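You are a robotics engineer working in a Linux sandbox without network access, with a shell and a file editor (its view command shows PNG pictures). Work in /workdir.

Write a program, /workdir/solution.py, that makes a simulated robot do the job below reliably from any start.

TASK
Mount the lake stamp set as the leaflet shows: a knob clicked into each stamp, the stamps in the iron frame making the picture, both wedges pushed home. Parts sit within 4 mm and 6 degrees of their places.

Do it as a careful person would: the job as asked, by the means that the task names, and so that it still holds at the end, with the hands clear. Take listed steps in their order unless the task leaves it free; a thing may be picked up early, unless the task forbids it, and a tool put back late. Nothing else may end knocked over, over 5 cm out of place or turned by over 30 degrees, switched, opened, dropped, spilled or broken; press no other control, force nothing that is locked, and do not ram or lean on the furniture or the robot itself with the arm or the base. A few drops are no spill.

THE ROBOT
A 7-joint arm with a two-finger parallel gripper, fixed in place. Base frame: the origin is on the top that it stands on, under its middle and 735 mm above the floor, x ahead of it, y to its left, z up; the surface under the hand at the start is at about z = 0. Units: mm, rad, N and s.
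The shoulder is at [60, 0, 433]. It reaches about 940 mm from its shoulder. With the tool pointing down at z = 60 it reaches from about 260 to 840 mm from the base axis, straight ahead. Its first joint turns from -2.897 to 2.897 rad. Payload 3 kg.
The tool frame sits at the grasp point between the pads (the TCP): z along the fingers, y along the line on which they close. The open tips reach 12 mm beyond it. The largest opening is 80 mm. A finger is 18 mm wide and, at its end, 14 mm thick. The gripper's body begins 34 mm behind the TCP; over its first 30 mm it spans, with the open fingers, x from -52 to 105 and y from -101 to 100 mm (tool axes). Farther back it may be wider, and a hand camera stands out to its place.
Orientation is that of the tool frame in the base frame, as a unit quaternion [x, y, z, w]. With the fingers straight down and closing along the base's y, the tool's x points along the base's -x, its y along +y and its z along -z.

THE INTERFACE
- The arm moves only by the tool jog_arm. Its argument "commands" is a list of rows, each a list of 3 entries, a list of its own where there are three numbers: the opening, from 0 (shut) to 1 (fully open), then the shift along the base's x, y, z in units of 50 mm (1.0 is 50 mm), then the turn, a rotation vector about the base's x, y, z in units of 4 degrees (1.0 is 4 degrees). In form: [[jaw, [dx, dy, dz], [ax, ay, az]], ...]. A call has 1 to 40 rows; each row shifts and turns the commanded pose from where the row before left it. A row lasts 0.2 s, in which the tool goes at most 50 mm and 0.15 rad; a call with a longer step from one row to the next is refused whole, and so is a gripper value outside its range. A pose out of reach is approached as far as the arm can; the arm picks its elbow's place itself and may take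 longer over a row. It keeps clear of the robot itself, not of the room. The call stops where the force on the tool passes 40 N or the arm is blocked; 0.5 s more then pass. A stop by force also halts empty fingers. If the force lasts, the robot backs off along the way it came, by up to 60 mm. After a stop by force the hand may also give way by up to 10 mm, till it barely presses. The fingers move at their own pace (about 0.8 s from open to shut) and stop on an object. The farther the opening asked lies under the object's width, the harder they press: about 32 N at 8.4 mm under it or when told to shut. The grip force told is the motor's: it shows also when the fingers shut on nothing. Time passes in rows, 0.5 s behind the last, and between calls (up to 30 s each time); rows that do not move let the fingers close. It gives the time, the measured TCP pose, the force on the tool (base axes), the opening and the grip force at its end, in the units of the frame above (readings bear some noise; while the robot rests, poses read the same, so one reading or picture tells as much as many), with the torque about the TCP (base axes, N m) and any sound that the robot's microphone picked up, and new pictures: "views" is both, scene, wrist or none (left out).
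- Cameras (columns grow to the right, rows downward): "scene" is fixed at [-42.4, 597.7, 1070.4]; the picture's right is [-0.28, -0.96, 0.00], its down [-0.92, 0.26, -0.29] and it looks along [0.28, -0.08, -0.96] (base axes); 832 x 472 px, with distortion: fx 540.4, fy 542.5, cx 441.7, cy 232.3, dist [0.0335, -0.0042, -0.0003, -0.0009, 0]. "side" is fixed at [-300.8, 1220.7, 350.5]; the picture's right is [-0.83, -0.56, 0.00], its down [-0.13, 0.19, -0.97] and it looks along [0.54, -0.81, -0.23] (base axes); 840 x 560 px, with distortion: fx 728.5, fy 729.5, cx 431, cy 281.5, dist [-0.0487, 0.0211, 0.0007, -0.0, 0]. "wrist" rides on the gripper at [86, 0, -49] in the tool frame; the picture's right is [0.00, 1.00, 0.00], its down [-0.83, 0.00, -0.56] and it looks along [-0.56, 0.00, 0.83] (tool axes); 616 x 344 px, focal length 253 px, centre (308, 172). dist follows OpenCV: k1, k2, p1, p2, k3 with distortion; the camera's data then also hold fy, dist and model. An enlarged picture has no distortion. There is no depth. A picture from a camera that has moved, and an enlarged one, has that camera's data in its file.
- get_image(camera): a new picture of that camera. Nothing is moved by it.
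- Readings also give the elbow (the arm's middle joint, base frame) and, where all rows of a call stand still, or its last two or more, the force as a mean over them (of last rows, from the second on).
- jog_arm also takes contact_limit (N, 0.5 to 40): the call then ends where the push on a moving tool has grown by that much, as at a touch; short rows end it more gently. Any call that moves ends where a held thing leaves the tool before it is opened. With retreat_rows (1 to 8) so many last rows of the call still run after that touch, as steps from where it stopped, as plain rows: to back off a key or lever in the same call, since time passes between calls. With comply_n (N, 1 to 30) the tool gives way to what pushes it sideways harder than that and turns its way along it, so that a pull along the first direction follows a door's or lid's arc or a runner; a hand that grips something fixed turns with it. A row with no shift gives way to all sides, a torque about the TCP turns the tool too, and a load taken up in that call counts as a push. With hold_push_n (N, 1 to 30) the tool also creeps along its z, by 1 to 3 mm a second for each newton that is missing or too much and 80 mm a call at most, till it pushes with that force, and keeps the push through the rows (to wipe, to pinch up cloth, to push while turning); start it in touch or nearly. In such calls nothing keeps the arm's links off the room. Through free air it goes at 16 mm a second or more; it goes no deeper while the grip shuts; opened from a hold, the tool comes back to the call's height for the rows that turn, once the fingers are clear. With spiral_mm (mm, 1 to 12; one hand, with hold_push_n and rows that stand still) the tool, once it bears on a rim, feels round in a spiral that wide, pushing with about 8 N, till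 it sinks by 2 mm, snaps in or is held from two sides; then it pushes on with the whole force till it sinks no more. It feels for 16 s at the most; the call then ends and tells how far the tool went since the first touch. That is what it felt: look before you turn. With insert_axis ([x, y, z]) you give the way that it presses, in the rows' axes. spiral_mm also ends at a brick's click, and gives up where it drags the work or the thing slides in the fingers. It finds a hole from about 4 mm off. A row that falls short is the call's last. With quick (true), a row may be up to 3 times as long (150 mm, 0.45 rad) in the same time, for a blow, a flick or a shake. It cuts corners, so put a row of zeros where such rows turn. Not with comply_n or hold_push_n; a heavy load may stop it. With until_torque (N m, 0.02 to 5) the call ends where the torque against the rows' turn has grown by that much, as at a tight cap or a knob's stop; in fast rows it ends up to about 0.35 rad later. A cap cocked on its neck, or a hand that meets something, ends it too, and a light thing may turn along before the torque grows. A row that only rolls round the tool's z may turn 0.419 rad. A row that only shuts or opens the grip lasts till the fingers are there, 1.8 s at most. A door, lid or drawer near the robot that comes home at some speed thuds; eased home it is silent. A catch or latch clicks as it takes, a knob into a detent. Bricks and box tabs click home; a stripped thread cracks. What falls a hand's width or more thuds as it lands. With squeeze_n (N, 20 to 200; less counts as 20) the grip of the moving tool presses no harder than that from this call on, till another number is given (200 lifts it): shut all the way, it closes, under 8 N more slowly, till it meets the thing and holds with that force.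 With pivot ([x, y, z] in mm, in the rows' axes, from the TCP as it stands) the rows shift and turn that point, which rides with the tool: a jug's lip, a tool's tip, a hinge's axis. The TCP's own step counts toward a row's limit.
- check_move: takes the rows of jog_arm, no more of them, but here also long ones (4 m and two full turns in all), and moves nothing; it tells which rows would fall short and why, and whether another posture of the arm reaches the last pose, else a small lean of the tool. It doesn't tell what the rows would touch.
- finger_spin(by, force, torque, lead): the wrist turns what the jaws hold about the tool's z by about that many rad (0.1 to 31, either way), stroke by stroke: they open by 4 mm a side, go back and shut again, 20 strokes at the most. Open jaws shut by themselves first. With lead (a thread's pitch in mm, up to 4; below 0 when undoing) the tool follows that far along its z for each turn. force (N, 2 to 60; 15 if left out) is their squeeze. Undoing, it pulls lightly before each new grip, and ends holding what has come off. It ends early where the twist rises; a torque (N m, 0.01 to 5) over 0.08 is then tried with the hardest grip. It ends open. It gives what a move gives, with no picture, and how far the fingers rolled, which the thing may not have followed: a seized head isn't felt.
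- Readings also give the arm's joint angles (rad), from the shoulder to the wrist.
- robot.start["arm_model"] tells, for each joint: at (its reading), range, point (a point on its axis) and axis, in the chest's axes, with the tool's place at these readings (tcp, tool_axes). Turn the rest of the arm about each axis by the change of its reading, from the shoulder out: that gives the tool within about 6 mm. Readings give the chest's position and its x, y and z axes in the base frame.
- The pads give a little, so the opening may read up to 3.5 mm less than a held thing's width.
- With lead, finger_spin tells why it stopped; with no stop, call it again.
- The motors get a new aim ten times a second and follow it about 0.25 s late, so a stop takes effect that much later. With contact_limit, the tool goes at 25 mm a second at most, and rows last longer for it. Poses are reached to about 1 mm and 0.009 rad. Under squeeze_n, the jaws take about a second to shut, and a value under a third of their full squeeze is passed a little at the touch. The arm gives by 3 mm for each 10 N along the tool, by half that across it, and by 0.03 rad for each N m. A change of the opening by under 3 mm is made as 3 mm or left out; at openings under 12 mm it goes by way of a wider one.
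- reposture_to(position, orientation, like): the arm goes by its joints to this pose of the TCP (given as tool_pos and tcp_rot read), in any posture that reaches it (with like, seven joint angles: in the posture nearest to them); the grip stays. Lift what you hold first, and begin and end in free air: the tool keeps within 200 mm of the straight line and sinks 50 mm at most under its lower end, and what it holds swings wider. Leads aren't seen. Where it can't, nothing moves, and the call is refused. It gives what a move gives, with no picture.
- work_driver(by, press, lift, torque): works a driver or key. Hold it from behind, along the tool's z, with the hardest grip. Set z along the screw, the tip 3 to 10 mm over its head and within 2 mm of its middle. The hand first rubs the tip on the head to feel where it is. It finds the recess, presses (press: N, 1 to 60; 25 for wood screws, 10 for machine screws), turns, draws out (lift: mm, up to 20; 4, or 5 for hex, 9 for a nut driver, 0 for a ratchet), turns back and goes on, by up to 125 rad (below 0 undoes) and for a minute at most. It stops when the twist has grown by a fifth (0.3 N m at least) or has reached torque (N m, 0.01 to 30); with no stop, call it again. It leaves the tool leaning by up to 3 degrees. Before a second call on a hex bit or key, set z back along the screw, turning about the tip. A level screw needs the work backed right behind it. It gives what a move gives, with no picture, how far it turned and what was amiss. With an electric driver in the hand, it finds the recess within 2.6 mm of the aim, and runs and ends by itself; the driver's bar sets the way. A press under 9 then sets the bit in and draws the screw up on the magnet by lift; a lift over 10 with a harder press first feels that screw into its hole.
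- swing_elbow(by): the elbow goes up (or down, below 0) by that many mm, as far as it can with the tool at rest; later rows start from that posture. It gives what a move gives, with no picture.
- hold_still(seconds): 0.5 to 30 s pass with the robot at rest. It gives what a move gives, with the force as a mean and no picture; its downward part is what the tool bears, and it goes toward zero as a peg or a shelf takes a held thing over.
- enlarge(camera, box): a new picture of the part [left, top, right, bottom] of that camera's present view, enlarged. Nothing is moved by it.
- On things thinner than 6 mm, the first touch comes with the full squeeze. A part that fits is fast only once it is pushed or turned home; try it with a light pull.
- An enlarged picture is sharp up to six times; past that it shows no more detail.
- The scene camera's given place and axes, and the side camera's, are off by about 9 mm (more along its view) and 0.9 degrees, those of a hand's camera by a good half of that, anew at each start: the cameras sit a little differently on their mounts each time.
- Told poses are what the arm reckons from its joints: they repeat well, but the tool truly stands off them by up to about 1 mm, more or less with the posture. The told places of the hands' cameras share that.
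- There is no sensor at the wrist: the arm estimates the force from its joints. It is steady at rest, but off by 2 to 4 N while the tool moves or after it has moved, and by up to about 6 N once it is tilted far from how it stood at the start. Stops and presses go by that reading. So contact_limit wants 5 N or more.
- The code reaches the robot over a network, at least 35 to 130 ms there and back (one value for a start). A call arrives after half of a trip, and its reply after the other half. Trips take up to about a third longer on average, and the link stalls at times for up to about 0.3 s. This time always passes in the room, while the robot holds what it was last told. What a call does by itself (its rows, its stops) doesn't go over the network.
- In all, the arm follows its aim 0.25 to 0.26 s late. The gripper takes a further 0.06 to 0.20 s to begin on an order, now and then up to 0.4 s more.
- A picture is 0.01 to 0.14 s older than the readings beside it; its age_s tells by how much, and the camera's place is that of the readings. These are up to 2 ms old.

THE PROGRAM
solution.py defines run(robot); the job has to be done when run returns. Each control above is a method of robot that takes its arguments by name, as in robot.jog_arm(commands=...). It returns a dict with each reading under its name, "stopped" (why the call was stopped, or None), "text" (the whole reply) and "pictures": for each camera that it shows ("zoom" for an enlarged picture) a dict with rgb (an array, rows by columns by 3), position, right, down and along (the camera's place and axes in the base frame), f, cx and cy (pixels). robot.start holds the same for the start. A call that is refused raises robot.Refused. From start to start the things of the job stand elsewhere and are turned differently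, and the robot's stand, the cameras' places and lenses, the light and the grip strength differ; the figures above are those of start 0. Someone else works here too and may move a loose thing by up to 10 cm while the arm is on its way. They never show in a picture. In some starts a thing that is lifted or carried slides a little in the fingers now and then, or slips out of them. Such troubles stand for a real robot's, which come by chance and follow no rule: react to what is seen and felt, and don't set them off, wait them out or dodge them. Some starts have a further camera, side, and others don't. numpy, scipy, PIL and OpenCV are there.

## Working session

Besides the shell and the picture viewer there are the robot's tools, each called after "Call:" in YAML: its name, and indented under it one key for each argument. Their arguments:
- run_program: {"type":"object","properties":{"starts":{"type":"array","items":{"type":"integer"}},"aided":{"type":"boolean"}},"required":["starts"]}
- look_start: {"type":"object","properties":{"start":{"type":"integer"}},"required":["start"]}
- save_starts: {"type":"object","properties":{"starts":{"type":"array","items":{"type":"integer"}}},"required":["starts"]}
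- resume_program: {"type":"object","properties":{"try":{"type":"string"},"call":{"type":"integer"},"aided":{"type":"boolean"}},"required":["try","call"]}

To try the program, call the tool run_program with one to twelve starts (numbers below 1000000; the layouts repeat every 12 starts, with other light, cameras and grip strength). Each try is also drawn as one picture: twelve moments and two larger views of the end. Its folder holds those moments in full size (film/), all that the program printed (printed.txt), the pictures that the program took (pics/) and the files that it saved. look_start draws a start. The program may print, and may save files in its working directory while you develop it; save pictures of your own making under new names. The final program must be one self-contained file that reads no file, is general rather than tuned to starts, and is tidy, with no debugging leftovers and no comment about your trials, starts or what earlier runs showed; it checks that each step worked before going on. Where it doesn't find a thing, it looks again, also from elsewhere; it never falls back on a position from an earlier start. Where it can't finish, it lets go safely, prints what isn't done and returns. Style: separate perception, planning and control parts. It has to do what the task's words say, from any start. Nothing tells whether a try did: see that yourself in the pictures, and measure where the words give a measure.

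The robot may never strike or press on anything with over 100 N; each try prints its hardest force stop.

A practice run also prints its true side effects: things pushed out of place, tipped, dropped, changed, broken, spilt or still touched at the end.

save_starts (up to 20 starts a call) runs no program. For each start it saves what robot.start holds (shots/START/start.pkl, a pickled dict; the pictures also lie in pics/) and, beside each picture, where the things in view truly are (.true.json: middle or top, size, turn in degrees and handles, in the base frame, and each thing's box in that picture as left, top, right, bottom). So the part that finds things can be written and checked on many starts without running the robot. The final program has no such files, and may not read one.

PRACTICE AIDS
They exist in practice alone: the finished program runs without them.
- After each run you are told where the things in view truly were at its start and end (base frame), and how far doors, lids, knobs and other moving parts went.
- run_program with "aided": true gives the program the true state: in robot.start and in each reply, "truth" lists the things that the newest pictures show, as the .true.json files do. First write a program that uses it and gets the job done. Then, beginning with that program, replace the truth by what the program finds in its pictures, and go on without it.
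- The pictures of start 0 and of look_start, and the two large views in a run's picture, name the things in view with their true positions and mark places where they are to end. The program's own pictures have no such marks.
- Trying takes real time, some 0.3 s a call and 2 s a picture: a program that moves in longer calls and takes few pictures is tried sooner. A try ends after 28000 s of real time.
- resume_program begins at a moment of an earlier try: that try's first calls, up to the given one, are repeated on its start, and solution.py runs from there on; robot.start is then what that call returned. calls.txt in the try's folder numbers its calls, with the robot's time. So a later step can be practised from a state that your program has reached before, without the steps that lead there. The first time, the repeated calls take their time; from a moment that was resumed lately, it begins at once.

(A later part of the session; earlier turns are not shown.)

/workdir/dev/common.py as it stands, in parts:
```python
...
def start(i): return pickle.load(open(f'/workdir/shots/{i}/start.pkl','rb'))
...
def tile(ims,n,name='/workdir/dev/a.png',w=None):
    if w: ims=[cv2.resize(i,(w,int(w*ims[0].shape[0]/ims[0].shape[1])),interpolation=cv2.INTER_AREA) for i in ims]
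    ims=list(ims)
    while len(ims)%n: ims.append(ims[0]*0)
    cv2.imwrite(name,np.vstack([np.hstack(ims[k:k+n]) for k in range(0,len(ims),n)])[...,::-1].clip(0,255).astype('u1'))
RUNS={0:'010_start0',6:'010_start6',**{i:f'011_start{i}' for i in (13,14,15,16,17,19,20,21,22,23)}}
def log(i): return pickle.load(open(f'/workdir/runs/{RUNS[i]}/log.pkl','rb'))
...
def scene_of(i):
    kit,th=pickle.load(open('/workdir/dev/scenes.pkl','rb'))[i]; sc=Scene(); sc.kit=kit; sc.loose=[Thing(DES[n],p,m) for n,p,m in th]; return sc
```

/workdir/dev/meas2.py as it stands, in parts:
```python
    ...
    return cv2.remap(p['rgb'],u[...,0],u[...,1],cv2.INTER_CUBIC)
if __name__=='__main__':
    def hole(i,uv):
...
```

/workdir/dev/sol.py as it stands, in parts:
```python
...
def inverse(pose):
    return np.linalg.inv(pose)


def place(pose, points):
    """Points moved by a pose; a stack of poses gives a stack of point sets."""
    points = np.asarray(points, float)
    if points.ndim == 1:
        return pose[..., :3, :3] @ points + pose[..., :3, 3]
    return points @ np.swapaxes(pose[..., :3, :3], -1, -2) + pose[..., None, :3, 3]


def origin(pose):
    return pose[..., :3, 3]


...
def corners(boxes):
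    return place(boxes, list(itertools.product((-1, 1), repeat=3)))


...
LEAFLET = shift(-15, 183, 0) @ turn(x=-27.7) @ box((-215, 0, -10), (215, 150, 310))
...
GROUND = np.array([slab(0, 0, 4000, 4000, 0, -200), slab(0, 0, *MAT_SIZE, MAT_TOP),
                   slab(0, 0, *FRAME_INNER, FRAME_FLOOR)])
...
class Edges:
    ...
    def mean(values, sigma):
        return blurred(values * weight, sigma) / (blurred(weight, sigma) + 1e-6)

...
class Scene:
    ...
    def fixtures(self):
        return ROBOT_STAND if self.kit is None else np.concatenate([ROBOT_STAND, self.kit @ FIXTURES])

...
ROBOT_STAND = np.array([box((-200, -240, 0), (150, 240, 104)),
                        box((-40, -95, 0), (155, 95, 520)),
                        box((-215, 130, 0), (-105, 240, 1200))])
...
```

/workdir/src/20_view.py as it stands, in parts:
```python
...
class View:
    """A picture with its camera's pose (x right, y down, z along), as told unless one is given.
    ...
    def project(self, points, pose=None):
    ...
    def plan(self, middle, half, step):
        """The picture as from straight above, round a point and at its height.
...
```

```bash
cd /workdir; cat src/40_arm.py src/42_routes.py src/44_grasps.py src/60_control.py src/62_pilot.py
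```

```text
# ======================================================================================
# Planning: the robot's shape and reach
# ======================================================================================

FULL_OPENING, FINGER_TIP = 80.0, 12.0
CAMERA = shift(86, 0, -49) @ turn(y=-34.3) @ turn(z=90)
HAND = np.array([box((-22, -103, -60), (22, 103, -34)),
                 box((-33, -108, -110), (33, 108, -60)),
                 box((-50, -50, -250), (50, 50, -110)),
                 box((-54, -20, -86), (-20, 20, -43)),
                 box((30, -22, -104), (95, 22, -76)),
                 CAMERA @ box((-22, -11, -36), (22, 17, -6))])
FINGER = np.array([box((-9, 0, -6), (9, 14.4, FINGER_TIP)),
                   box((-10.5, 0, -20), (10.5, 21, -6)),
                   box((-11, 0, -34), (11, 27, -20))])
WRIST = box((-60, -60, -60), (60, 60, 60))
ROBOT_STAND = np.array([box((-200, -240, 0), (150, 240, 104)),
                        box((-40, -95, 0), (155, 95, 520)),
                        box((-215, 130, 0), (-105, 240, 1200))])


def hand_boxes(opening):
    """The hand with its fingers, in the tool's axes."""
    finger = shift(y=opening / 2) @ FINGER
    return np.concatenate([HAND, finger, turn(z=180) @ finger])


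class Chain:
    """The arm's kinematics. Joints and poses come in stacks."""

    REST = np.array([0, 0.3, 0, 2.0, 0, 0.84, 0])
    PULL = np.array([0, 0, 0.3, 0, 0.1, 0, 0])
    STRETCHED = 0.6

    def __init__(self, start):
        model = start["arm_model"]
        chest, tool = shift(*start["chest position"]), shift(*model["tcp"])
        chest[:3, :3] = np.transpose(start["chest axes"])
        tool[:3, :3] = Rotation.from_matrix(np.transpose(model["tool_axes"])).as_matrix()
        self.tool, self.at = chest @ tool, np.array(model["at"])
        self.points = place(chest, model["point"])
        self.axes = unit(np.array(model["axis"]) @ chest[:3, :3].T)
        self.low, self.high = (np.array(model["range"]) + (0.08, -0.08)).T
        self.low[3] = self.STRETCHED

    def forward(self, joints):
        """The tool's poses, and each joint's point and axis."""
        link, points, axes = np.tile(np.eye(4), (len(joints), 1, 1)), [], []
        for point, axis, angle in zip(self.points, self.axes, (joints - self.at).T):
            points.append(place(link, point))
            axes.append(link[:, :3, :3] @ axis)
            step = np.tile(np.eye(4), (len(joints), 1, 1))
            step[:, :3, :3] = Rotation.from_rotvec(angle[:, None] * axis).as_matrix()
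            step[:, :3, 3] = point - step[:, :3, :3] @ point
            link = link @ step
        return link @ self.tool, np.stack(points, 1), np.stack(axes, 1)

    def first_guess(self, poses):
        joints = np.tile(self.REST, (len(poses), 1))
        joints[:, 0] = np.radians(heading(place(poses, (0, 0, -200)) - self.points[0]))
        spin = joints[:, 0] - np.radians(heading(poses[:, :3, 1]) - 90)
        middle = (self.low[6] + self.high[6]) / 2
        joints[:, 6] = middle + np.radians(wrapped(np.degrees(spin - middle)))
        return joints

    def solve(self, poses, joints=None):
        """Joints that reach these poses with the elbow high, and their strain (inf: too far)."""
        joints = self.first_guess(poses) if joints is None else joints
        for step in range(30):
            joints = np.clip(joints, self.low, self.high)
            tools, points, axes = self.forward(joints)
            miss = np.hstack([(origin(poses) - origin(tools)) / 300,
                              np.radians(turn_between(tools, poses))])
            if step == 29:
                break
            rates = np.concatenate([np.cross(axes, origin(tools)[:, None] - points) / 300, axes], 2)
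            pull = -joints * self.PULL * (step < 18)
            downhill = (rates @ miss[..., None])[..., 0]
            held = (joints <= self.low) & (downhill < 0) | (joints >= self.high) & (downhill > 0)
            rates[held] = 0
            across = np.swapaxes(rates, 1, 2)
            wanted = miss[..., None] - across @ pull[..., None]
            change = pull + (rates @ np.linalg.solve(across @ rates + 2e-3 * np.eye(6), wanted))[..., 0]
            joints = joints + change / np.maximum(1, np.abs(change).max(1, keepdims=True) / 0.5)
        return joints, np.where(length(miss) < 0.004, self.strain(joints), np.inf)

    def strain(self, joints):
        """How awkward a posture is: near a joint's limit, or with the arm twisted."""
        room = np.minimum(joints - self.low, self.high - joints)
        return (np.maximum(0, 1 - room / 0.35) ** 2).sum(1) + joints[:, 2] ** 2 + 0.3 * joints[:, 4] ** 2

    def wrist_boxes(self, joints):
        boxes = np.tile(WRIST, (len(joints), 1, 1, 1))
        boxes[:, 0, :3, 3] = self.forward(joints)[1][:, 5]
        return boxes


# ======================================================================================
# Planning: routes and viewpoints
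# ======================================================================================

LOOSE_LAYER = slab(0, 0, 4000, 4000, 36)  # no route goes as low as the parts that lie about


def between(start, end, shares):
    """Poses on the straight way from one pose to another."""
    step, twist = origin(end) - origin(start), turn_between(start, end)
    poses = np.array([turn(*twist * share) @ start for share in shares])
    poses[:, :3, 3] = origin(start) + np.outer(shares, step)
    return poses


def subdivided(poses, stride=12.0, swing=5.0):
    fine = [poses[:1]]
    for start, end in zip(poses, poses[1:]):
        count = max(length(origin(end) - origin(start)) / stride, length(turn_between(start, end)) / swing)
        fine.append(between(start, end, np.linspace(0, 1, int(count) + 2)[1:]))
    return np.concatenate(fine)


def at_least(poses, height):
    raised = np.array(poses)
    raised[..., 2, 3] = np.maximum(raised[..., 2, 3], height)
    return raised


def is_clear(route, body, obstacles):
    """Whether a body keeps its distance along a route, or at least as much as at its ends."""
    room = clearance(subdivided(route)[:, None] @ body, np.concatenate([obstacles, [LOOSE_LAYER]]))
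    return room.min() >= min(12, room[0], room[-1]) - 1


def routes(chain, start, joints, goal, body, obstacles):
    """Clear routes for the tool, the shortest first."""
    if length(origin(goal) - origin(start)) < 150 and length(turn_between(start, goal)) < 30:
        if is_clear(np.array([start, goal]), body, obstacles):
            yield [goal]
    end = chain.solve(goal[None])[0][0]
    count = max(np.abs(end - joints).max() / 0.125, length(origin(goal) - origin(start)) / 35)
    swing = chain.forward(np.linspace(joints, end, min(int(count), 28) + 2))[0]
    swing[0], swing[-1] = start, goal
    for height in (0, 140, 200, 270, 350):
        route = np.array([start, *at_least(swing, height), goal])
        if is_clear(route, body, obstacles):
            yield list(route[1:])


def looking_at(target, distance, yaw, pitch):
    """The tool's pose in which the hand camera looks at a point."""
    tool = turn(z=yaw) @ DOWN @ turn(y=pitch)
    return moved(tool, target - place(tool @ CAMERA, (0, 0, distance)))


def easiest(chain, poses, costs, joints, body, obstacles):
    """These poses by rising effort, without those that are out of reach or too tight."""
    ends, strain = chain.solve(poses)
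    room = np.minimum(clearance(poses[:, None] @ body, obstacles),
                      clearance(chain.wrist_boxes(ends), obstacles))
    effort = np.where(room < 15, np.inf, costs + strain + 0.15 * np.abs(ends - joints).max(1))
    return poses[np.argsort(effort)[:np.isfinite(effort).sum()]]


# ======================================================================================
# Planning: grasps and places
# ======================================================================================

APPROACH = np.array([0, 5, 12, 22, 36, 55])  # the hand comes in and leaves on a line this long
RELEASE_GAP = 5.0  # how much wider than a part the fingers open to let go of it


@dataclass
class Grasp:
    """The tool's pose in a part's axes, the part's width there, and how poor a choice it is."""
    hold: np.ndarray
    width: float
    cost: float


@dataclass
class Reach:
    """A pose at which the hand takes or leaves a part, and the pose that it comes from."""
    grasp: Grasp
    tool: np.ndarray
    hover: np.ndarray
    opening: float
    cost: float


def pinch(lowest, yaw, pitch, aside=0.0, roll=0.0):
    """A tool pose over the origin, with the lowest corner of its pads at this height."""
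    rise = FINGER_TIP * np.cos(np.radians(pitch)) + 9 * abs(np.sin(np.radians(pitch)))
    return turn(z=yaw) @ turn(x=roll) @ shift(aside, 0, lowest + rise) @ DOWN @ turn(y=pitch)


def stamp_grasps(stamp):
    """Shallow upright grasps suit the frame; deep leaning ones reach more places."""
    grasps = []
    for yaw, aside in itertools.product((0, 90, 180, 270), (0, -7, 7)):
        width = stamp.design.size[yaw % 180 == 0]
        grasps.append(Grasp(pinch(-8, yaw, 0, aside), width, abs(aside) / 7))
        for depth, pitch in itertools.product((15, 11), range(-36, 49, 12)):
            cost = 4 + abs(aside) / 14 + abs(pitch) / 40 + (15 - depth) / 4
            grasps.append(Grasp(pinch(-depth, yaw, pitch, aside), width, cost))
    return grasps


def knob_grasps(knob):
    """Grasps of the head. Leaning along the knob, the hand can stand it up afterwards."""
    if tilt_of(knob.pose) < 30:
        spin = heading(knob.pose[:3, 0])
        return [Grasp(pinch(KNOB_LENGTH - 16, yaw - spin, 0), KNOB_WIDTH, 0) for yaw in range(0, 360, 15)]
    head = shift(*place(knob.pose, (0, 0, KNOB_HEAD))) @ turn(z=heading(knob.pose[:3, 2]))
    grasps = []
    for yaw, askew, pitch, lowest in itertools.product(
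            (0, 180), (0, -15, 15, -30, 30, -45, 45), (-30, -15, 0, 15, 30, 40, 45, 50), (-7.6, -5.5)):
        tool = head @ pinch(lowest, yaw + askew, pitch, pitch / 22)
        cost = abs(askew) / 12 + (lowest + 7.6) + abs(pitch - 45) / 100
        grasps.append(Grasp(inverse(knob.pose) @ tool, KNOB_WIDTH + abs(askew) / 9, cost))
    return grasps


def wedge_grasps(wedge):
    """Grasps across the handle's width."""
    handle = shift(z=WEDGE_HEIGHT)
    return [Grasp(handle @ pinch(-20, yaw, pitch), WEDGE_HANDLE, abs(pitch) / 15)
            for yaw in (90, 270) for pitch in (0, -15, 15)]


GRASPS = {"stamp": stamp_grasps, "knob": knob_grasps, "wedge": wedge_grasps}


class Planner:
    """Chooses how to take a part and where to leave it."""

    def __init__(self, chain, scene):
        self.chain, self.scene = chain, scene

    def reaches(self, grasps, tools, costs, gaps, obstacles):
        """Those of the tool poses that the hand can come to, best first, each with the opening
        (its grasp's width and one of the gaps) that leaves most room."""
        closing = tools[:, :3, 1]
        ways = np.tile(tools[:, None], (1, len(APPROACH), 1, 1))
        ways[..., :3, 3] += unit((0, 0, 1) - closing * closing[:, 2:])[:, None] * APPROACH[:, None]
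        joints, strain = self.chain.solve(tools)
        strain = np.maximum(strain, self.chain.solve(ways[:, -1], joints)[1])
        able = np.flatnonzero(np.isfinite(strain) & (clearance(self.chain.wrist_boxes(joints), obstacles) > 5))
        rooms = np.zeros((len(gaps), len(tools)))
        for room, gap in zip(rooms, gaps if len(able) else ()):
            hands = np.array([hand_boxes(min(grasps[i].width + gap, FULL_OPENING)) for i in able])
            bodies = ways[able][:, :, None] @ hands[:, None]
            nearest = clearance(bodies.reshape(-1, *hands.shape[1:]), obstacles, 8.0).reshape(len(able), -1)
            room[able] = nearest.min(1) * (clearance(bodies[:, 0], self.scene.kit @ GROUND, 2.0) > 0.9)
        room, gap = rooms.max(0), np.take(gaps, rooms.argmax(0))
        found = [Reach(grasps[i], tools[i], ways[i, -1], min(grasps[i].width + gap[i], FULL_OPENING),
                       costs[i] + 0.7 * strain[i] + 3 / room[i]) for i in np.flatnonzero(room > 0.9)]
        return sorted(found, key=lambda reach: reach.cost)

    def picks(self, thing):
        grasps = GRASPS[thing.design.kind](thing)
        tools = np.array([thing.pose @ grasp.hold for grasp in grasps])
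        return self.reaches(grasps, tools, [grasp.cost for grasp in grasps], (14, 10, 7, 5, 3.5),
                            self.scene.obstacles())

    def puts(self, thing, grasp, goals):
        """The ways to leave a part at one of the goals, which are pairs of a pose and a cost."""
        tools = np.array([pose @ grasp.hold for pose, _ in goals])
        return self.reaches([grasp] * len(goals), tools, [cost for _, cost in goals], (RELEASE_GAP,),
                            self.scene.obstacles(thing))

    def direct_pick(self, thing, goals):
        """The best pick from which the part can go straight to one of the goals, if any."""
        best, least = None, np.inf
        for pick in [pick for pick in self.picks(thing) if pick.grasp.cost < 2][:12]:
            puts = self.puts(thing, pick.grasp, goals) if pick.cost < least else []
            if puts and pick.cost + puts[0].cost < least:
                best, least = pick, pick.cost + puts[0].cost
        return best

    def stamp_goals(self, design):
        """A stamp over its place; where the fingers find no room it is let go a little higher."""
        return [(self.scene.kit @ shift(z=drop) @ design.home, 0.2 * drop) for drop in np.arange(1, 12.1, 0.5)]

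    def rack_goals(self):
        """A knob standing in a rack's hole with room round it, turned any way."""
        goals = []
        for hole in RACK_HOLES:
            foot = self.scene.kit @ shift(*hole) @ shift(z=-KNOB_PEG)
            if clearance((foot @ slab(0, 0, 44, 44, 60, KNOB_PEG + 8))[None, None], self.scene.obstacles())[0] > 1:
                goals += [(foot @ turn(z=yaw), length(np.array(hole)) / 400) for yaw in range(0, 360, 15)]
        return goals


# ======================================================================================
# Control
# ======================================================================================

class Arm:
    """Moves the arm and the fingers, and keeps their latest readings."""

    def __init__(self, robot):
        self.robot, self.opening = robot, FULL_OPENING
        self.read(robot.start)
        self.aim = self.pose

    def read(self, reply):
        self.pose = shift(*reply["tool_pos"])
        self.pose[:3, :3] = Rotation.from_quat(reply["tcp_rot"]).as_matrix()
        self.joints = np.array(reply["joint angles"])
        self.force = np.array(reply["ft_force"])
        self.width = reply["gripper_width"]
        self.heard = str(reply.get("heard", ""))
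        self.stopped = reply["stopped"]

    def row(self, step=np.zeros(3), twist=np.zeros(3)):
        return [self.opening / FULL_OPENING, (step / 50).tolist(), (twist / 4).tolist()]

    def rows(self, poses, stride=40.0, swing=8.0):
        """Rows from the present aim through these poses."""
        rows = []
        for last, pose in zip([self.aim, *poses], poses):
            step, twist = origin(pose) - origin(last), turn_between(last, pose)
            count = int(np.ceil(max(length(step) / stride, length(twist) / swing, 1)))
            rows += [self.row(step / count, twist / count)] * count
        return rows

    def jog(self, poses, stride=40.0, **options):
        """Goes through the poses; tells whether it was stopped on the way."""
        rows = self.rows(poses, stride) + [self.row()]
        for first in range(0, len(rows), 40):
            self.read(self.robot.jog_arm(commands=rows[first:first + 40], **options))
            if self.stopped:
                self.aim = self.pose
                return True
        self.aim = poses[-1]
        return False

    def move(self, *poses, stride=40.0):
        """Goes through the poses in free air, and checks that it has come to the last."""
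        stopped = self.jog(poses, stride)
        miss = length(origin(self.pose) - origin(poses[-1]))
        astray = miss > 5 or length(turn_between(self.pose, poses[-1])) > 3
        self.aim = self.pose
        if stopped or astray:
            raise Setback(f"the arm has stopped {miss:.0f} mm short")

    def can_follow(self, poses):
        rows = self.rows(poses, stride=1000, swing=90)
        return "would fall short" not in self.robot.check_move(commands=rows)

    def set_fingers(self, opening):
        self.opening = float(np.clip(opening, 0, FULL_OPENING))
        self.read(self.robot.jog_arm(commands=[self.row()] * 2))

    def raise_elbow(self):
        self.read(self.robot.swing_elbow(by=150))
        self.aim = self.pose

    def reposture(self, pose, joints):
        try:
            self.read(self.robot.reposture_to(
                position=origin(pose).tolist(), like=joints.tolist(),
                orientation=Rotation.from_matrix(pose[:3, :3]).as_quat().tolist()))
        except self.robot.Refused as refusal:
            raise Setback("the arm cannot change its posture") from refusal
        self.aim = self.pose

    def picture(self, camera="wrist", box=None):
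        if box is None:
            return self.robot.get_image(camera=camera)["pictures"][camera]
        return self.robot.enlarge(camera=camera, box=box)["pictures"]["zoom"]


class Pilot:
    """Takes the hand through the room on planned routes."""

    def __init__(self, arm, chain, scene):
        self.arm, self.chain, self.scene = arm, chain, scene
        self.load = NO_BOXES  # what the hand holds, in the tool's axes

    @property
    def body(self):
        return np.concatenate([hand_boxes(max(self.arm.opening, self.arm.width)), self.load])

    def travel(self, goal, *onward):
        """Goes to a pose in free air, in a posture that can go on through the onward poses."""
        arm, obstacles = self.arm, self.scene.obstacles()
        for remedy in (None, arm.raise_elbow, lambda: self.change_posture(goal)):
            if remedy:
                remedy()
            found = routes(self.chain, arm.pose, arm.joints, goal, self.body, obstacles)
            for route in itertools.islice(found, 2):
                if arm.can_follow([*route, *onward]):
                    arm.move(*route)
                    return
        raise Setback("the arm finds no way there")

    def change_posture(self, goal):
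        """Goes by the joints, high above everything, to the usual posture over a goal."""
        arm, high = self.arm, at_least([self.arm.pose, goal], 320)
        arm.jog(high[:1])
        ends, strain = self.chain.solve(high[1:])
        swing = self.chain.forward(np.linspace(arm.joints, ends[0], 30))[0]
        if np.isfinite(strain[0]) and clearance(swing[:, None] @ self.body, self.scene.obstacles()).min() > 15:
            arm.reposture(high[1], ends[0])

    def take_viewpoint(self, poses, costs):
        """Goes to the easiest of these poses."""
        choice = easiest(self.chain, np.array(poses), np.array(costs), self.arm.joints, self.body,
                         self.scene.obstacles())
        for pose in choice[:3]:
            try:
                return self.travel(pose)
            except Setback:
                continue
        raise Setback("the camera cannot be brought there")
```

```bash
cd /workdir; cat dev/build.py dev/common.py dev/c1.py dev/plan.py
```

```text
import glob,sys,os
os.chdir('/workdir')
src=''.join(open(f).read() for f in sorted(glob.glob('src/*.py'))).rstrip()+'\n'
open('dev/sol.py','w').write(src)
if len(sys.argv)>1:
    open('solution.py','w').write(src+''.join('\n\n'+open('dev/'+a).read() for a in sys.argv[1:] if a!='final'))
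import sys,pickle,glob,json,time
from sol import *
np.set_printoptions(precision=2,suppress=True,linewidth=170)
def start(i): return pickle.load(open(f'/workdir/shots/{i}/start.pkl','rb'))
def truth(i):
    seen={}
    for f in glob.glob(f'/workdir/shots/{i}/pics/*.true.json'):
        for t in json.load(open(f))['things']: seen[(t['name'],tuple(t['centre']))]=t
    return list(seen.values())
def true_kit(i):
    w=[t for t in truth(i%12) if t['name']=='long wedge'][0]
    return shift(*w['centre'][:2])@turn(z=w['yaw'])@shift(0,122)
def draw(im,view,solids,col=(255,0,255),k=1):
    for s in solids:
        h=cv2.convexHull(view.project(s).astype('f4')); cv2.polylines(im,[np.round(((h+.5)*k-.5)*16).astype('i4')],True,col,1,cv2.LINE_AA,4)
def tile(ims,n,name='/workdir/dev/a.png',w=None):
    if w: ims=[cv2.resize(i,(w,int(w*ims[0].shape[0]/ims[0].shape[1])),interpolation=cv2.INTER_AREA) for i in ims]
    ims=list(ims)
    while len(ims)%n: ims.append(ims[0]*0)
    cv2.imwrite(name,np.vstack([np.hstack(ims[k:k+n]) for k in range(0,len(ims),n)])[...,::-1].clip(0,255).astype('u1'))
RUNS={0:'010_start0',6:'010_start6',**{i:f'011_start{i}' for i in (13,14,15,16,17,19,20,21,22,23)}}
def log(i): return pickle.load(open(f'/workdir/runs/{RUNS[i]}/log.pkl','rb'))
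DES={**STAMPS,**WEDGES,'knob':KNOB}
def scene_of(i):
    kit,th=pickle.load(open('/workdir/dev/scenes.pkl','rb'))[i]; sc=Scene(); sc.kit=kit; sc.loose=[Thing(DES[n],p,m) for n,p,m in th]; return sc
import pickle,time
def wview(pose):
    c=pose@CAMERA
    return View(dict(rgb=np.zeros((344,616,3),'u1'),position=origin(c),right=c[:3,0],down=c[:3,1],along=c[:3,2],f=252.9,cx=308,cy=172))
def run(robot):
    np.set_printoptions(precision=2,suppress=True,linewidth=170)
    arm=Arm(robot); chain=Chain(robot.start); scene=Scene(); pilot=Pilot(arm,chain,scene); log=[]
    for n in ('raise_elbow','reposture'):
        def wrap(f,n=n):
            def g(*a): print(n,arm.joints); r=f(*a); print('  ->',arm.joints); return r
            return g
        setattr(arm,n,wrap(getattr(arm,n)))
    def pic(tag,T=None,half=None):
        box=None
        if half:
            v=wview(arm.pose); u=v.project(T); r=half*v.scale(T)
            box=[int(max(0,u[0]-1.79*r)),int(max(0,u[1]-r)),int(min(616,u[0]+1.79*r)),int(min(344,u[1]+r))]
        p=dict(arm.picture('wrist',box)); p['tag']=tag; p['tool']=arm.pose; p['q']=arm.joints; log.append(p); return p
    kit,score=spot_kit(View(robot.start['pictures']['scene'])); scene.kit=kit
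    k=heading(kit[:3,0])
    T=place(kit,(0,0,FRAME_TOP)); views=[]
    for yaw,pitch,d in ((90,34,260),(90,0,200),(180,5,230),(270,0,200),(0,5,230),(90,30,170)):
        pilot.take_viewpoint([looking_at(T,d,k+yaw+e,pitch) for e in (0,-20,20)],[0,.5,.5])
        views.append(View(pic('frame',T,115)))
    kit2,mount,share=fit_frame(views,kit,np.eye(4))
    print('kit',origin(kit),k,origin(kit2),heading(kit2[:3,0]),'mount',origin(mount),turn_between(np.eye(4),mount),share)
    if share>.5: scene.kit=kit=kit2; k=heading(kit[:3,0])
    for x,y in ((-320,70),(0,70),(320,70),(320,-210),(0,-210),(-320,-210)):
        T=place(kit,(x,y,20))
        c=[(yaw,p) for yaw in (90,270,0,180) for p in (15,0,30,50)]
        pilot.take_viewpoint([looking_at(T,340,k+yaw,p) for yaw,p in c],[(yaw%180==0)*1.+abs(p-15)/30 for yaw,p in c])
        pic('survey'); print('survey',x,y,origin(arm.pose),arm.joints)
    tr={t['name']:t for t in robot.start['truth'] if t['name'].endswith(' stamp')} if 'truth' in robot.start else {}
    for name,t in sorted(tr.items(),key=lambda a:heading(np.array(a[1]['centre']))):
        T=np.array(t['centre'])+(0,0,8); first=None
        for j in range(2):
            c=[(yaw,p) for yaw in range(0,360,30) for p in (-12,0,10,20,48)]
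            P=np.array([looking_at(T,170,yaw,p) for yaw,p in c]); cost=np.array([abs(p-8)/30 for yaw,p in c])
            if first is not None: cost=cost+3*(((P@CAMERA)[:,:3,2]@first)>np.cos(np.radians(30)))
            try: pilot.take_viewpoint(P,cost)
            except Setback as e: print(name,e); continue
            first=(arm.pose@CAMERA)[:3,2]; pic(name,T,52)
    pickle.dump(log,open('log.pkl','wb'))
from common import *
for i in RUNS:
    sc=scene_of(i); pl=Planner(Chain(start(i)),sc); out=[]; t0=time.time()
    for _,row in STAMP_ROWS:
        for n in row:
            t=sc.all_of(STAMPS[n])[0]; g=pl.stamp_goals(t.design); d=pl.direct_pick(t,g); p=pl.picks(t)
            out.append('%s:%s'%(n[:4],'D%.1f'%(origin(pl.puts(t,d.grasp,g)[0].tool@inverse(d.grasp.hold))[2]-31-sc.kit[2,3]) if d else 'r%.0f'%p[0].cost if p else 'NONE'))
            sc.forget(t); sc.placed.append(Thing(t.design,sc.kit@t.design.home))
        for n in row:
            g=pl.rack_goals(); o=[]
            for k in [k for k in sc.loose if k.design is KNOB]:
                d=pl.direct_pick(k,g); p=pl.picks(k); o.append((d.cost if d else 10+p[0].cost if p else 99,k))
            c,k=min(o,key=lambda a:a[0]); out.append('%.1f'%c+(str(place(inverse(sc.kit),k.middle)[:2].round()) if c>14 else '')); sc.forget(k); sc.placed.append(Thing(KNOB,sc.kit@STAMPS[n].home@shift(z=-10)))
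    print(i,' '.join(out),[len(pl.picks(w)) for w in sc.loose],round(time.time()-t0))
```

View /workdir/start0/pics/000_scene.png

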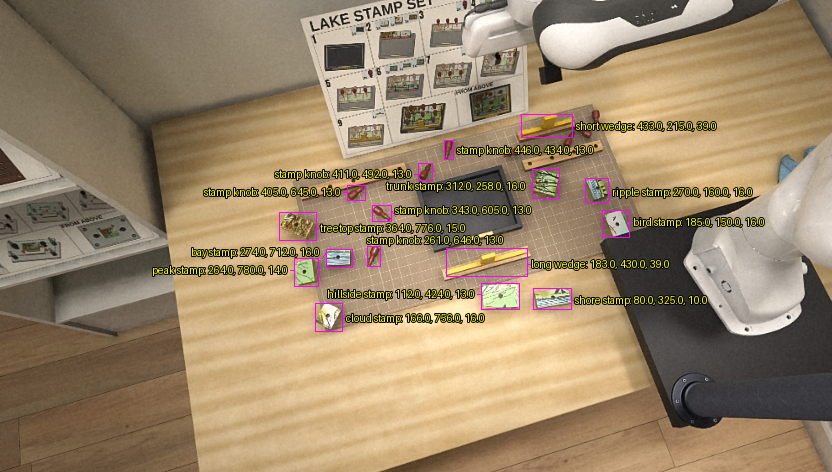

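```bash
cd /workdir/dev; python3 build.py; cat > show2.py <<'E'
from common import *
def plan_img(sc,extra=(),k=1.0,label=''):
    W,H=int(900*k),int(640*k); im=np.full((H,W,3),255,'u1'); ik=inverse(sc.kit)
    def px(p): p=place(ik,p); return np.stack([W/2+p[...,0]*k,H/2-(p[...,1]+30)*k],-1)
    def hull(pts,col,fill=False):
        h=np.round(cv2.convexHull(px(pts).astype('f4'))*16).astype('i4')
        if fill: cv2.fillPoly(im,[h],col,cv2.LINE_AA,4)
        else: cv2.polylines(im,[h],True,col,1,cv2.LINE_AA,4)
    hull(corners(sc.kit@GROUND[1]),(200,200,200))
    for b in sc.fixtures(): hull(corners(b),(90,90,90))
    for t in sc.loose+sc.placed:
        for h in t.hulls: hull(h,{'knob':(200,40,40),'stamp':(40,140,60),'wedge':(200,170,0)}[t.design.kind],True)
    for b in extra: hull(corners(b),(0,0,255))
    cv2.putText(im,label,(5,20),0,.7,(0,0,0),2)
    return im
if __name__=='__main__':
    tile([plan_img(scene_of(i),k=.62,label=str(i)) for i in RUNS],3)
E
python3 show2.py
```

```text
(no output)
```

View /workdir/dev/a.png

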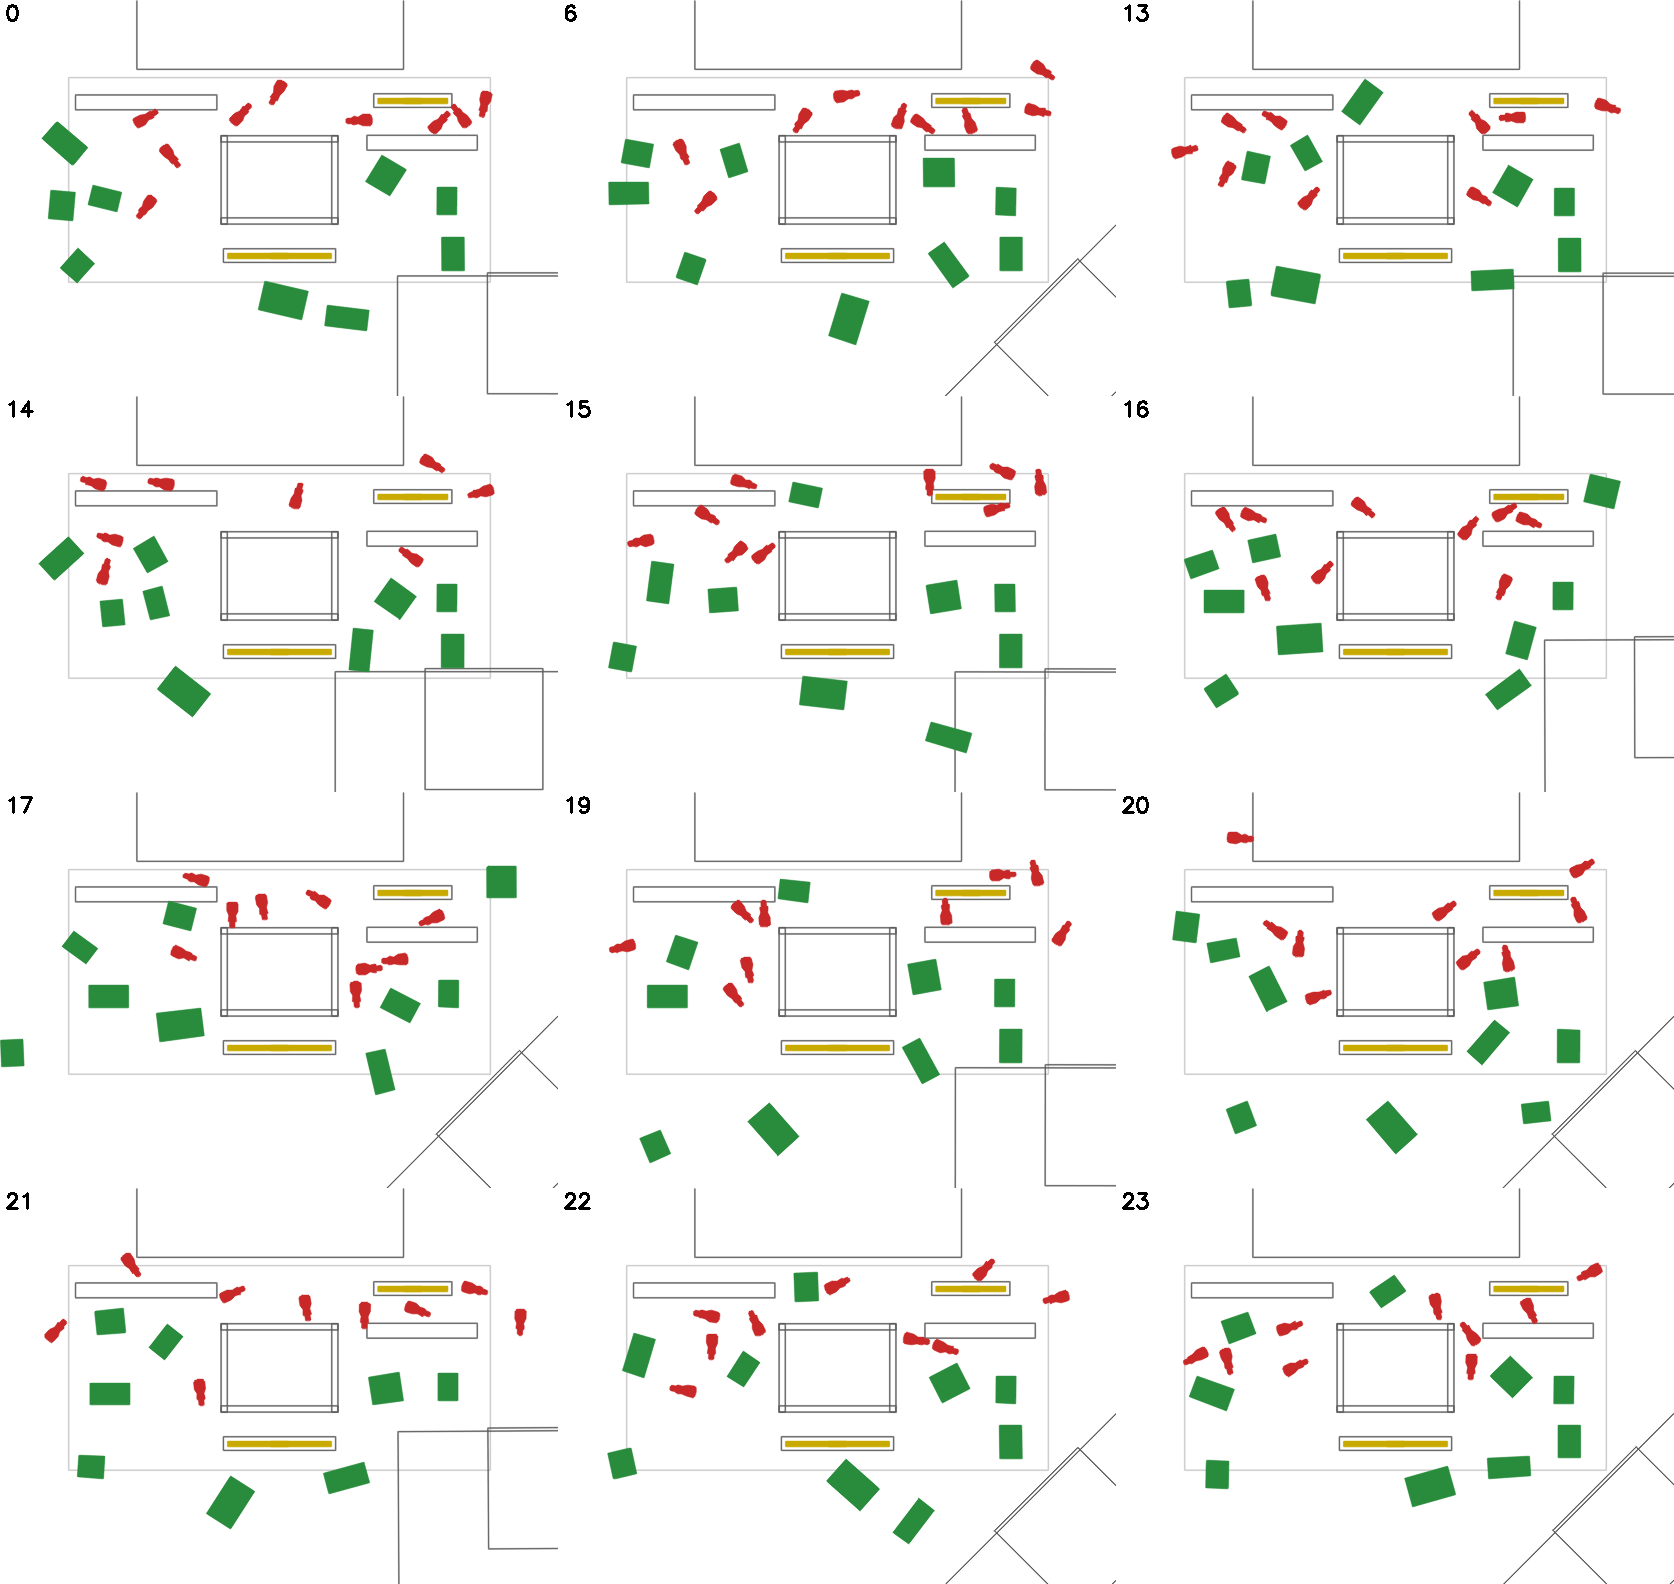

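```bash
cd /workdir/dev; cat > t.py <<'E'
from common import *
cal=pickle.load(open('cal.pkl','rb'))
def wire(im,v,b,col=(255,0,255)):
    c=corners(b)
    for i in range(8):
        for j in range(i):
            if bin(i^j).count('1')==1:
                p=np.linspace(c[i],c[j],60); ok=((p-origin(v.pose))@v.pose[:3,2])>20; u=v.project(p)[ok]
                if len(u)>1: cv2.polylines(im,[np.round(((u+.5)*1.4-.5)*16).clip(-1e6,1e6).astype('i4')],False,col,1,cv2.LINE_AA,4)
ims=[]
print({p['rgb'].shape for p in log(15)})
for i,idx in ((15,3),(15,4),(21,3),(14,3),(14,0),(14,1)):
    p=[p for p in log(i) if p['tag']=='survey'][idx]; kit,cam=cal[i]; v=View(p,p['tool']@cam)
    im=cv2.resize(p['rgb'],None,fx=1.4,fy=1.4,interpolation=cv2.INTER_CUBIC)
    wire(im,v,ROBOT_STAND[0]); wire(im,v,kit@LEAFLET,(0,255,255)); ims.append(im)
tile(ims,2)
E
python3 t.py
```

```text
{(344, 616, 3)}
```

View /workdir/dev/a.png

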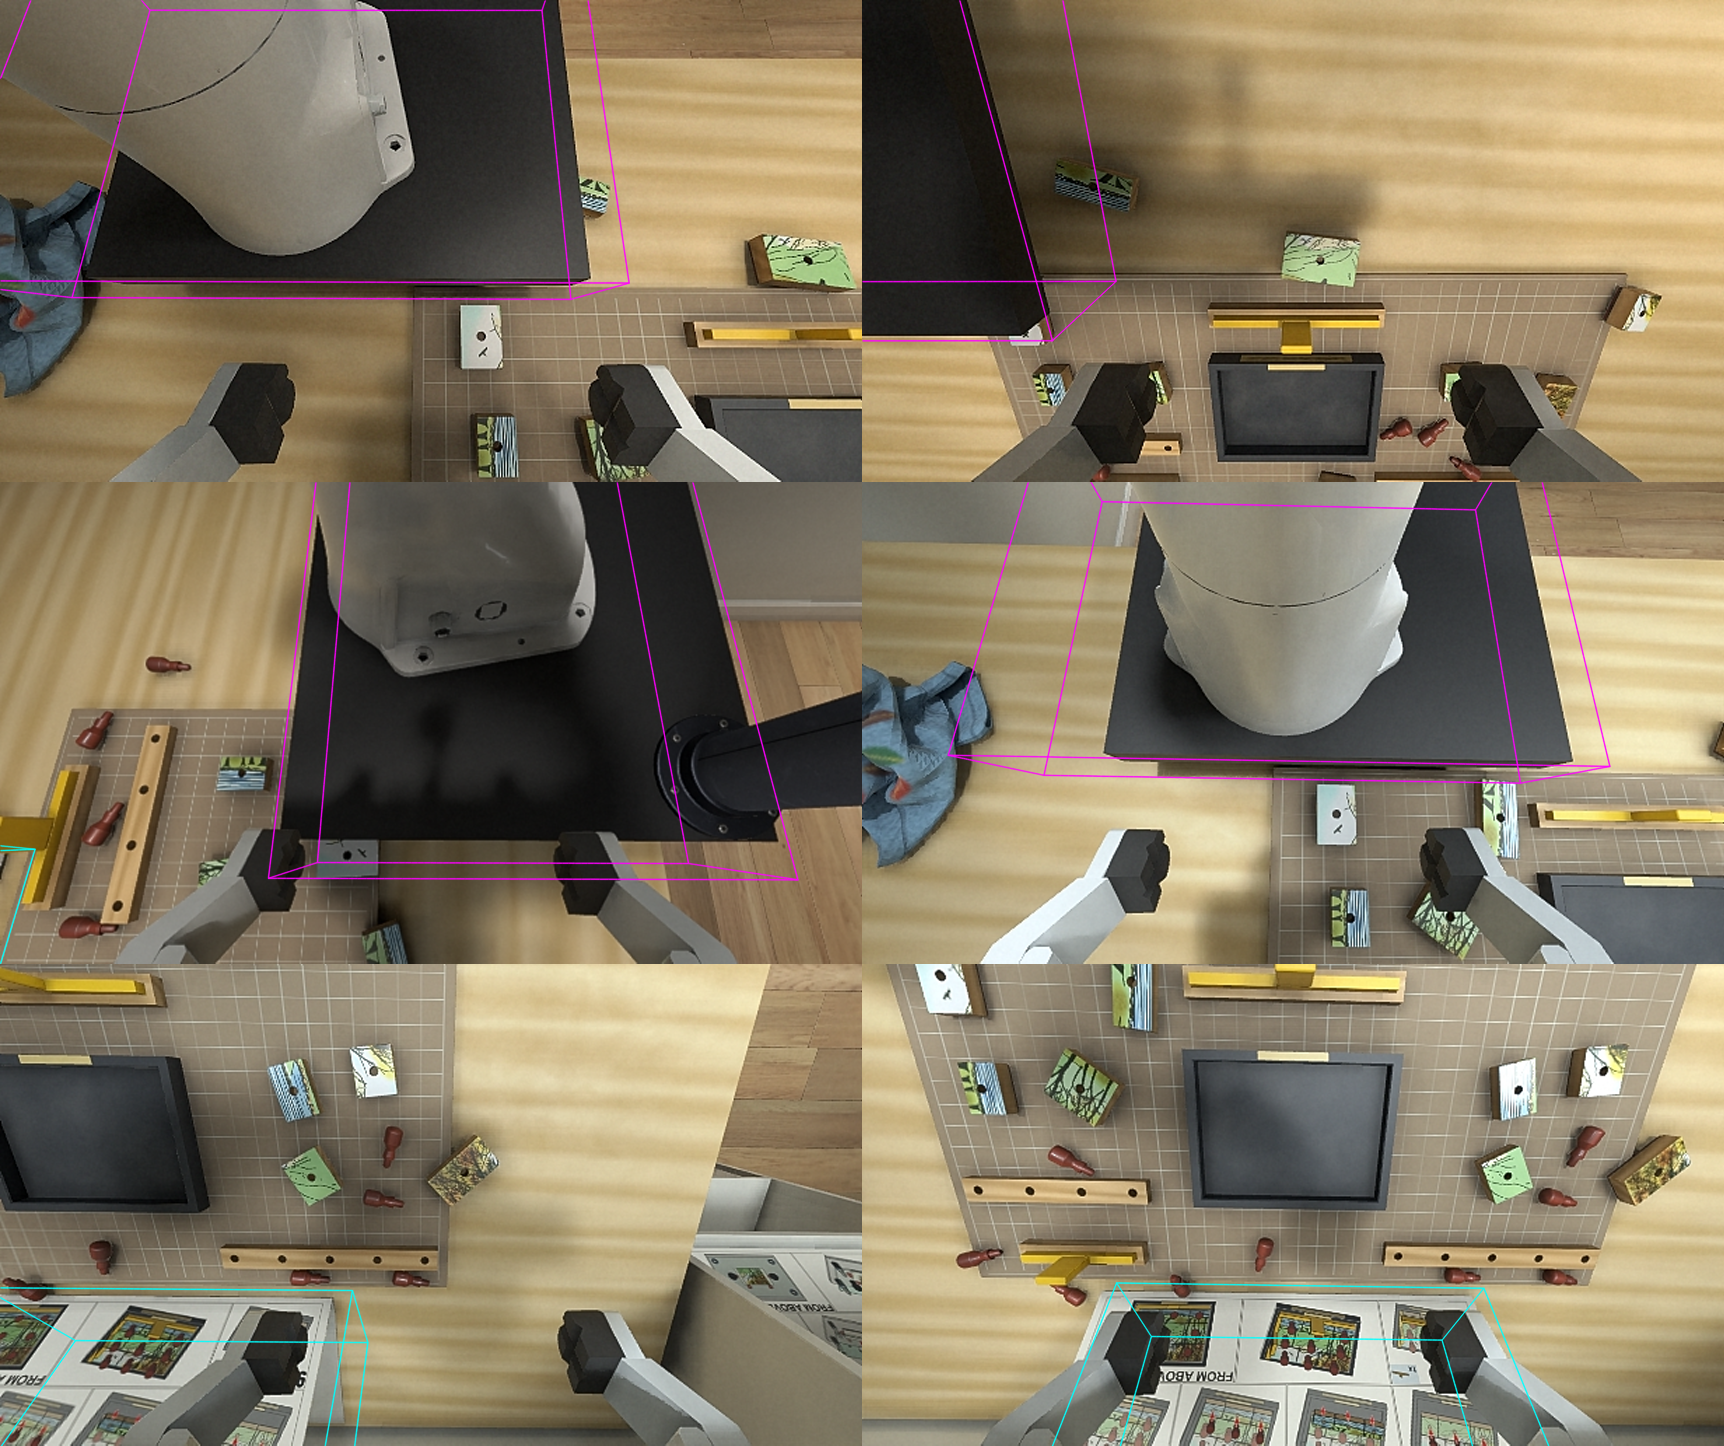

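```bash
cd /workdir/dev; cat > t.py <<'E'
from common import *
cal=pickle.load(open('cal.pkl','rb'))
ims=[]
for i in RUNS:
    kit,cam=cal[i]; best=None
    for p in [p for p in log(i) if p['tag']=='survey']:
        v=View(p,p['tool']@cam); rgb,seen,pts=v.plan(np.array([0,0,100.]),300,1.4)
        s=seen[(abs(pts[...,0])<220)&(abs(pts[...,1])<240)].mean()
        if best is None or s>best[0]: best=(s,rgb*seen[...,None])
    im=(255*(best[1]/255)**.6).astype('u1').copy()
    for t in range(-250,251,50):
        u=int(round((t+300)/1.4)); c=(255,0,0) if t==0 else (0,255,255)
        im[u,::3]=c; im[::3,u]=c
    cv2.putText(im,str(i),(5,20),0,.7,(255,255,0),2); ims.append(im)
    print(i,start(i)['chest position'],end='; ')
tile(ims,4)
E
python3 t.py
```

```text
0 [0.0, 0.1, 433.1]; 6 [0.1, -0.2, 433.0]; 13 [-0.1, 0.2, 432.9]; 14 [-0.0, 0.1, 433.0]; 15 [0.1, -0.2, 432.9]; 16 [-0.3, -0.2, 433.0]; 17 [-0.0, -0.0, 433.0]; 19 [0.2, -0.1, 432.9]; 20 [-0.1, -0.2, 432.9]; 21 [-0.0, -0.1, 433.0]; 22 [-0.1, -0.1, 433.0]; 23 [-0.1, 0.1, 433.0]; 
```

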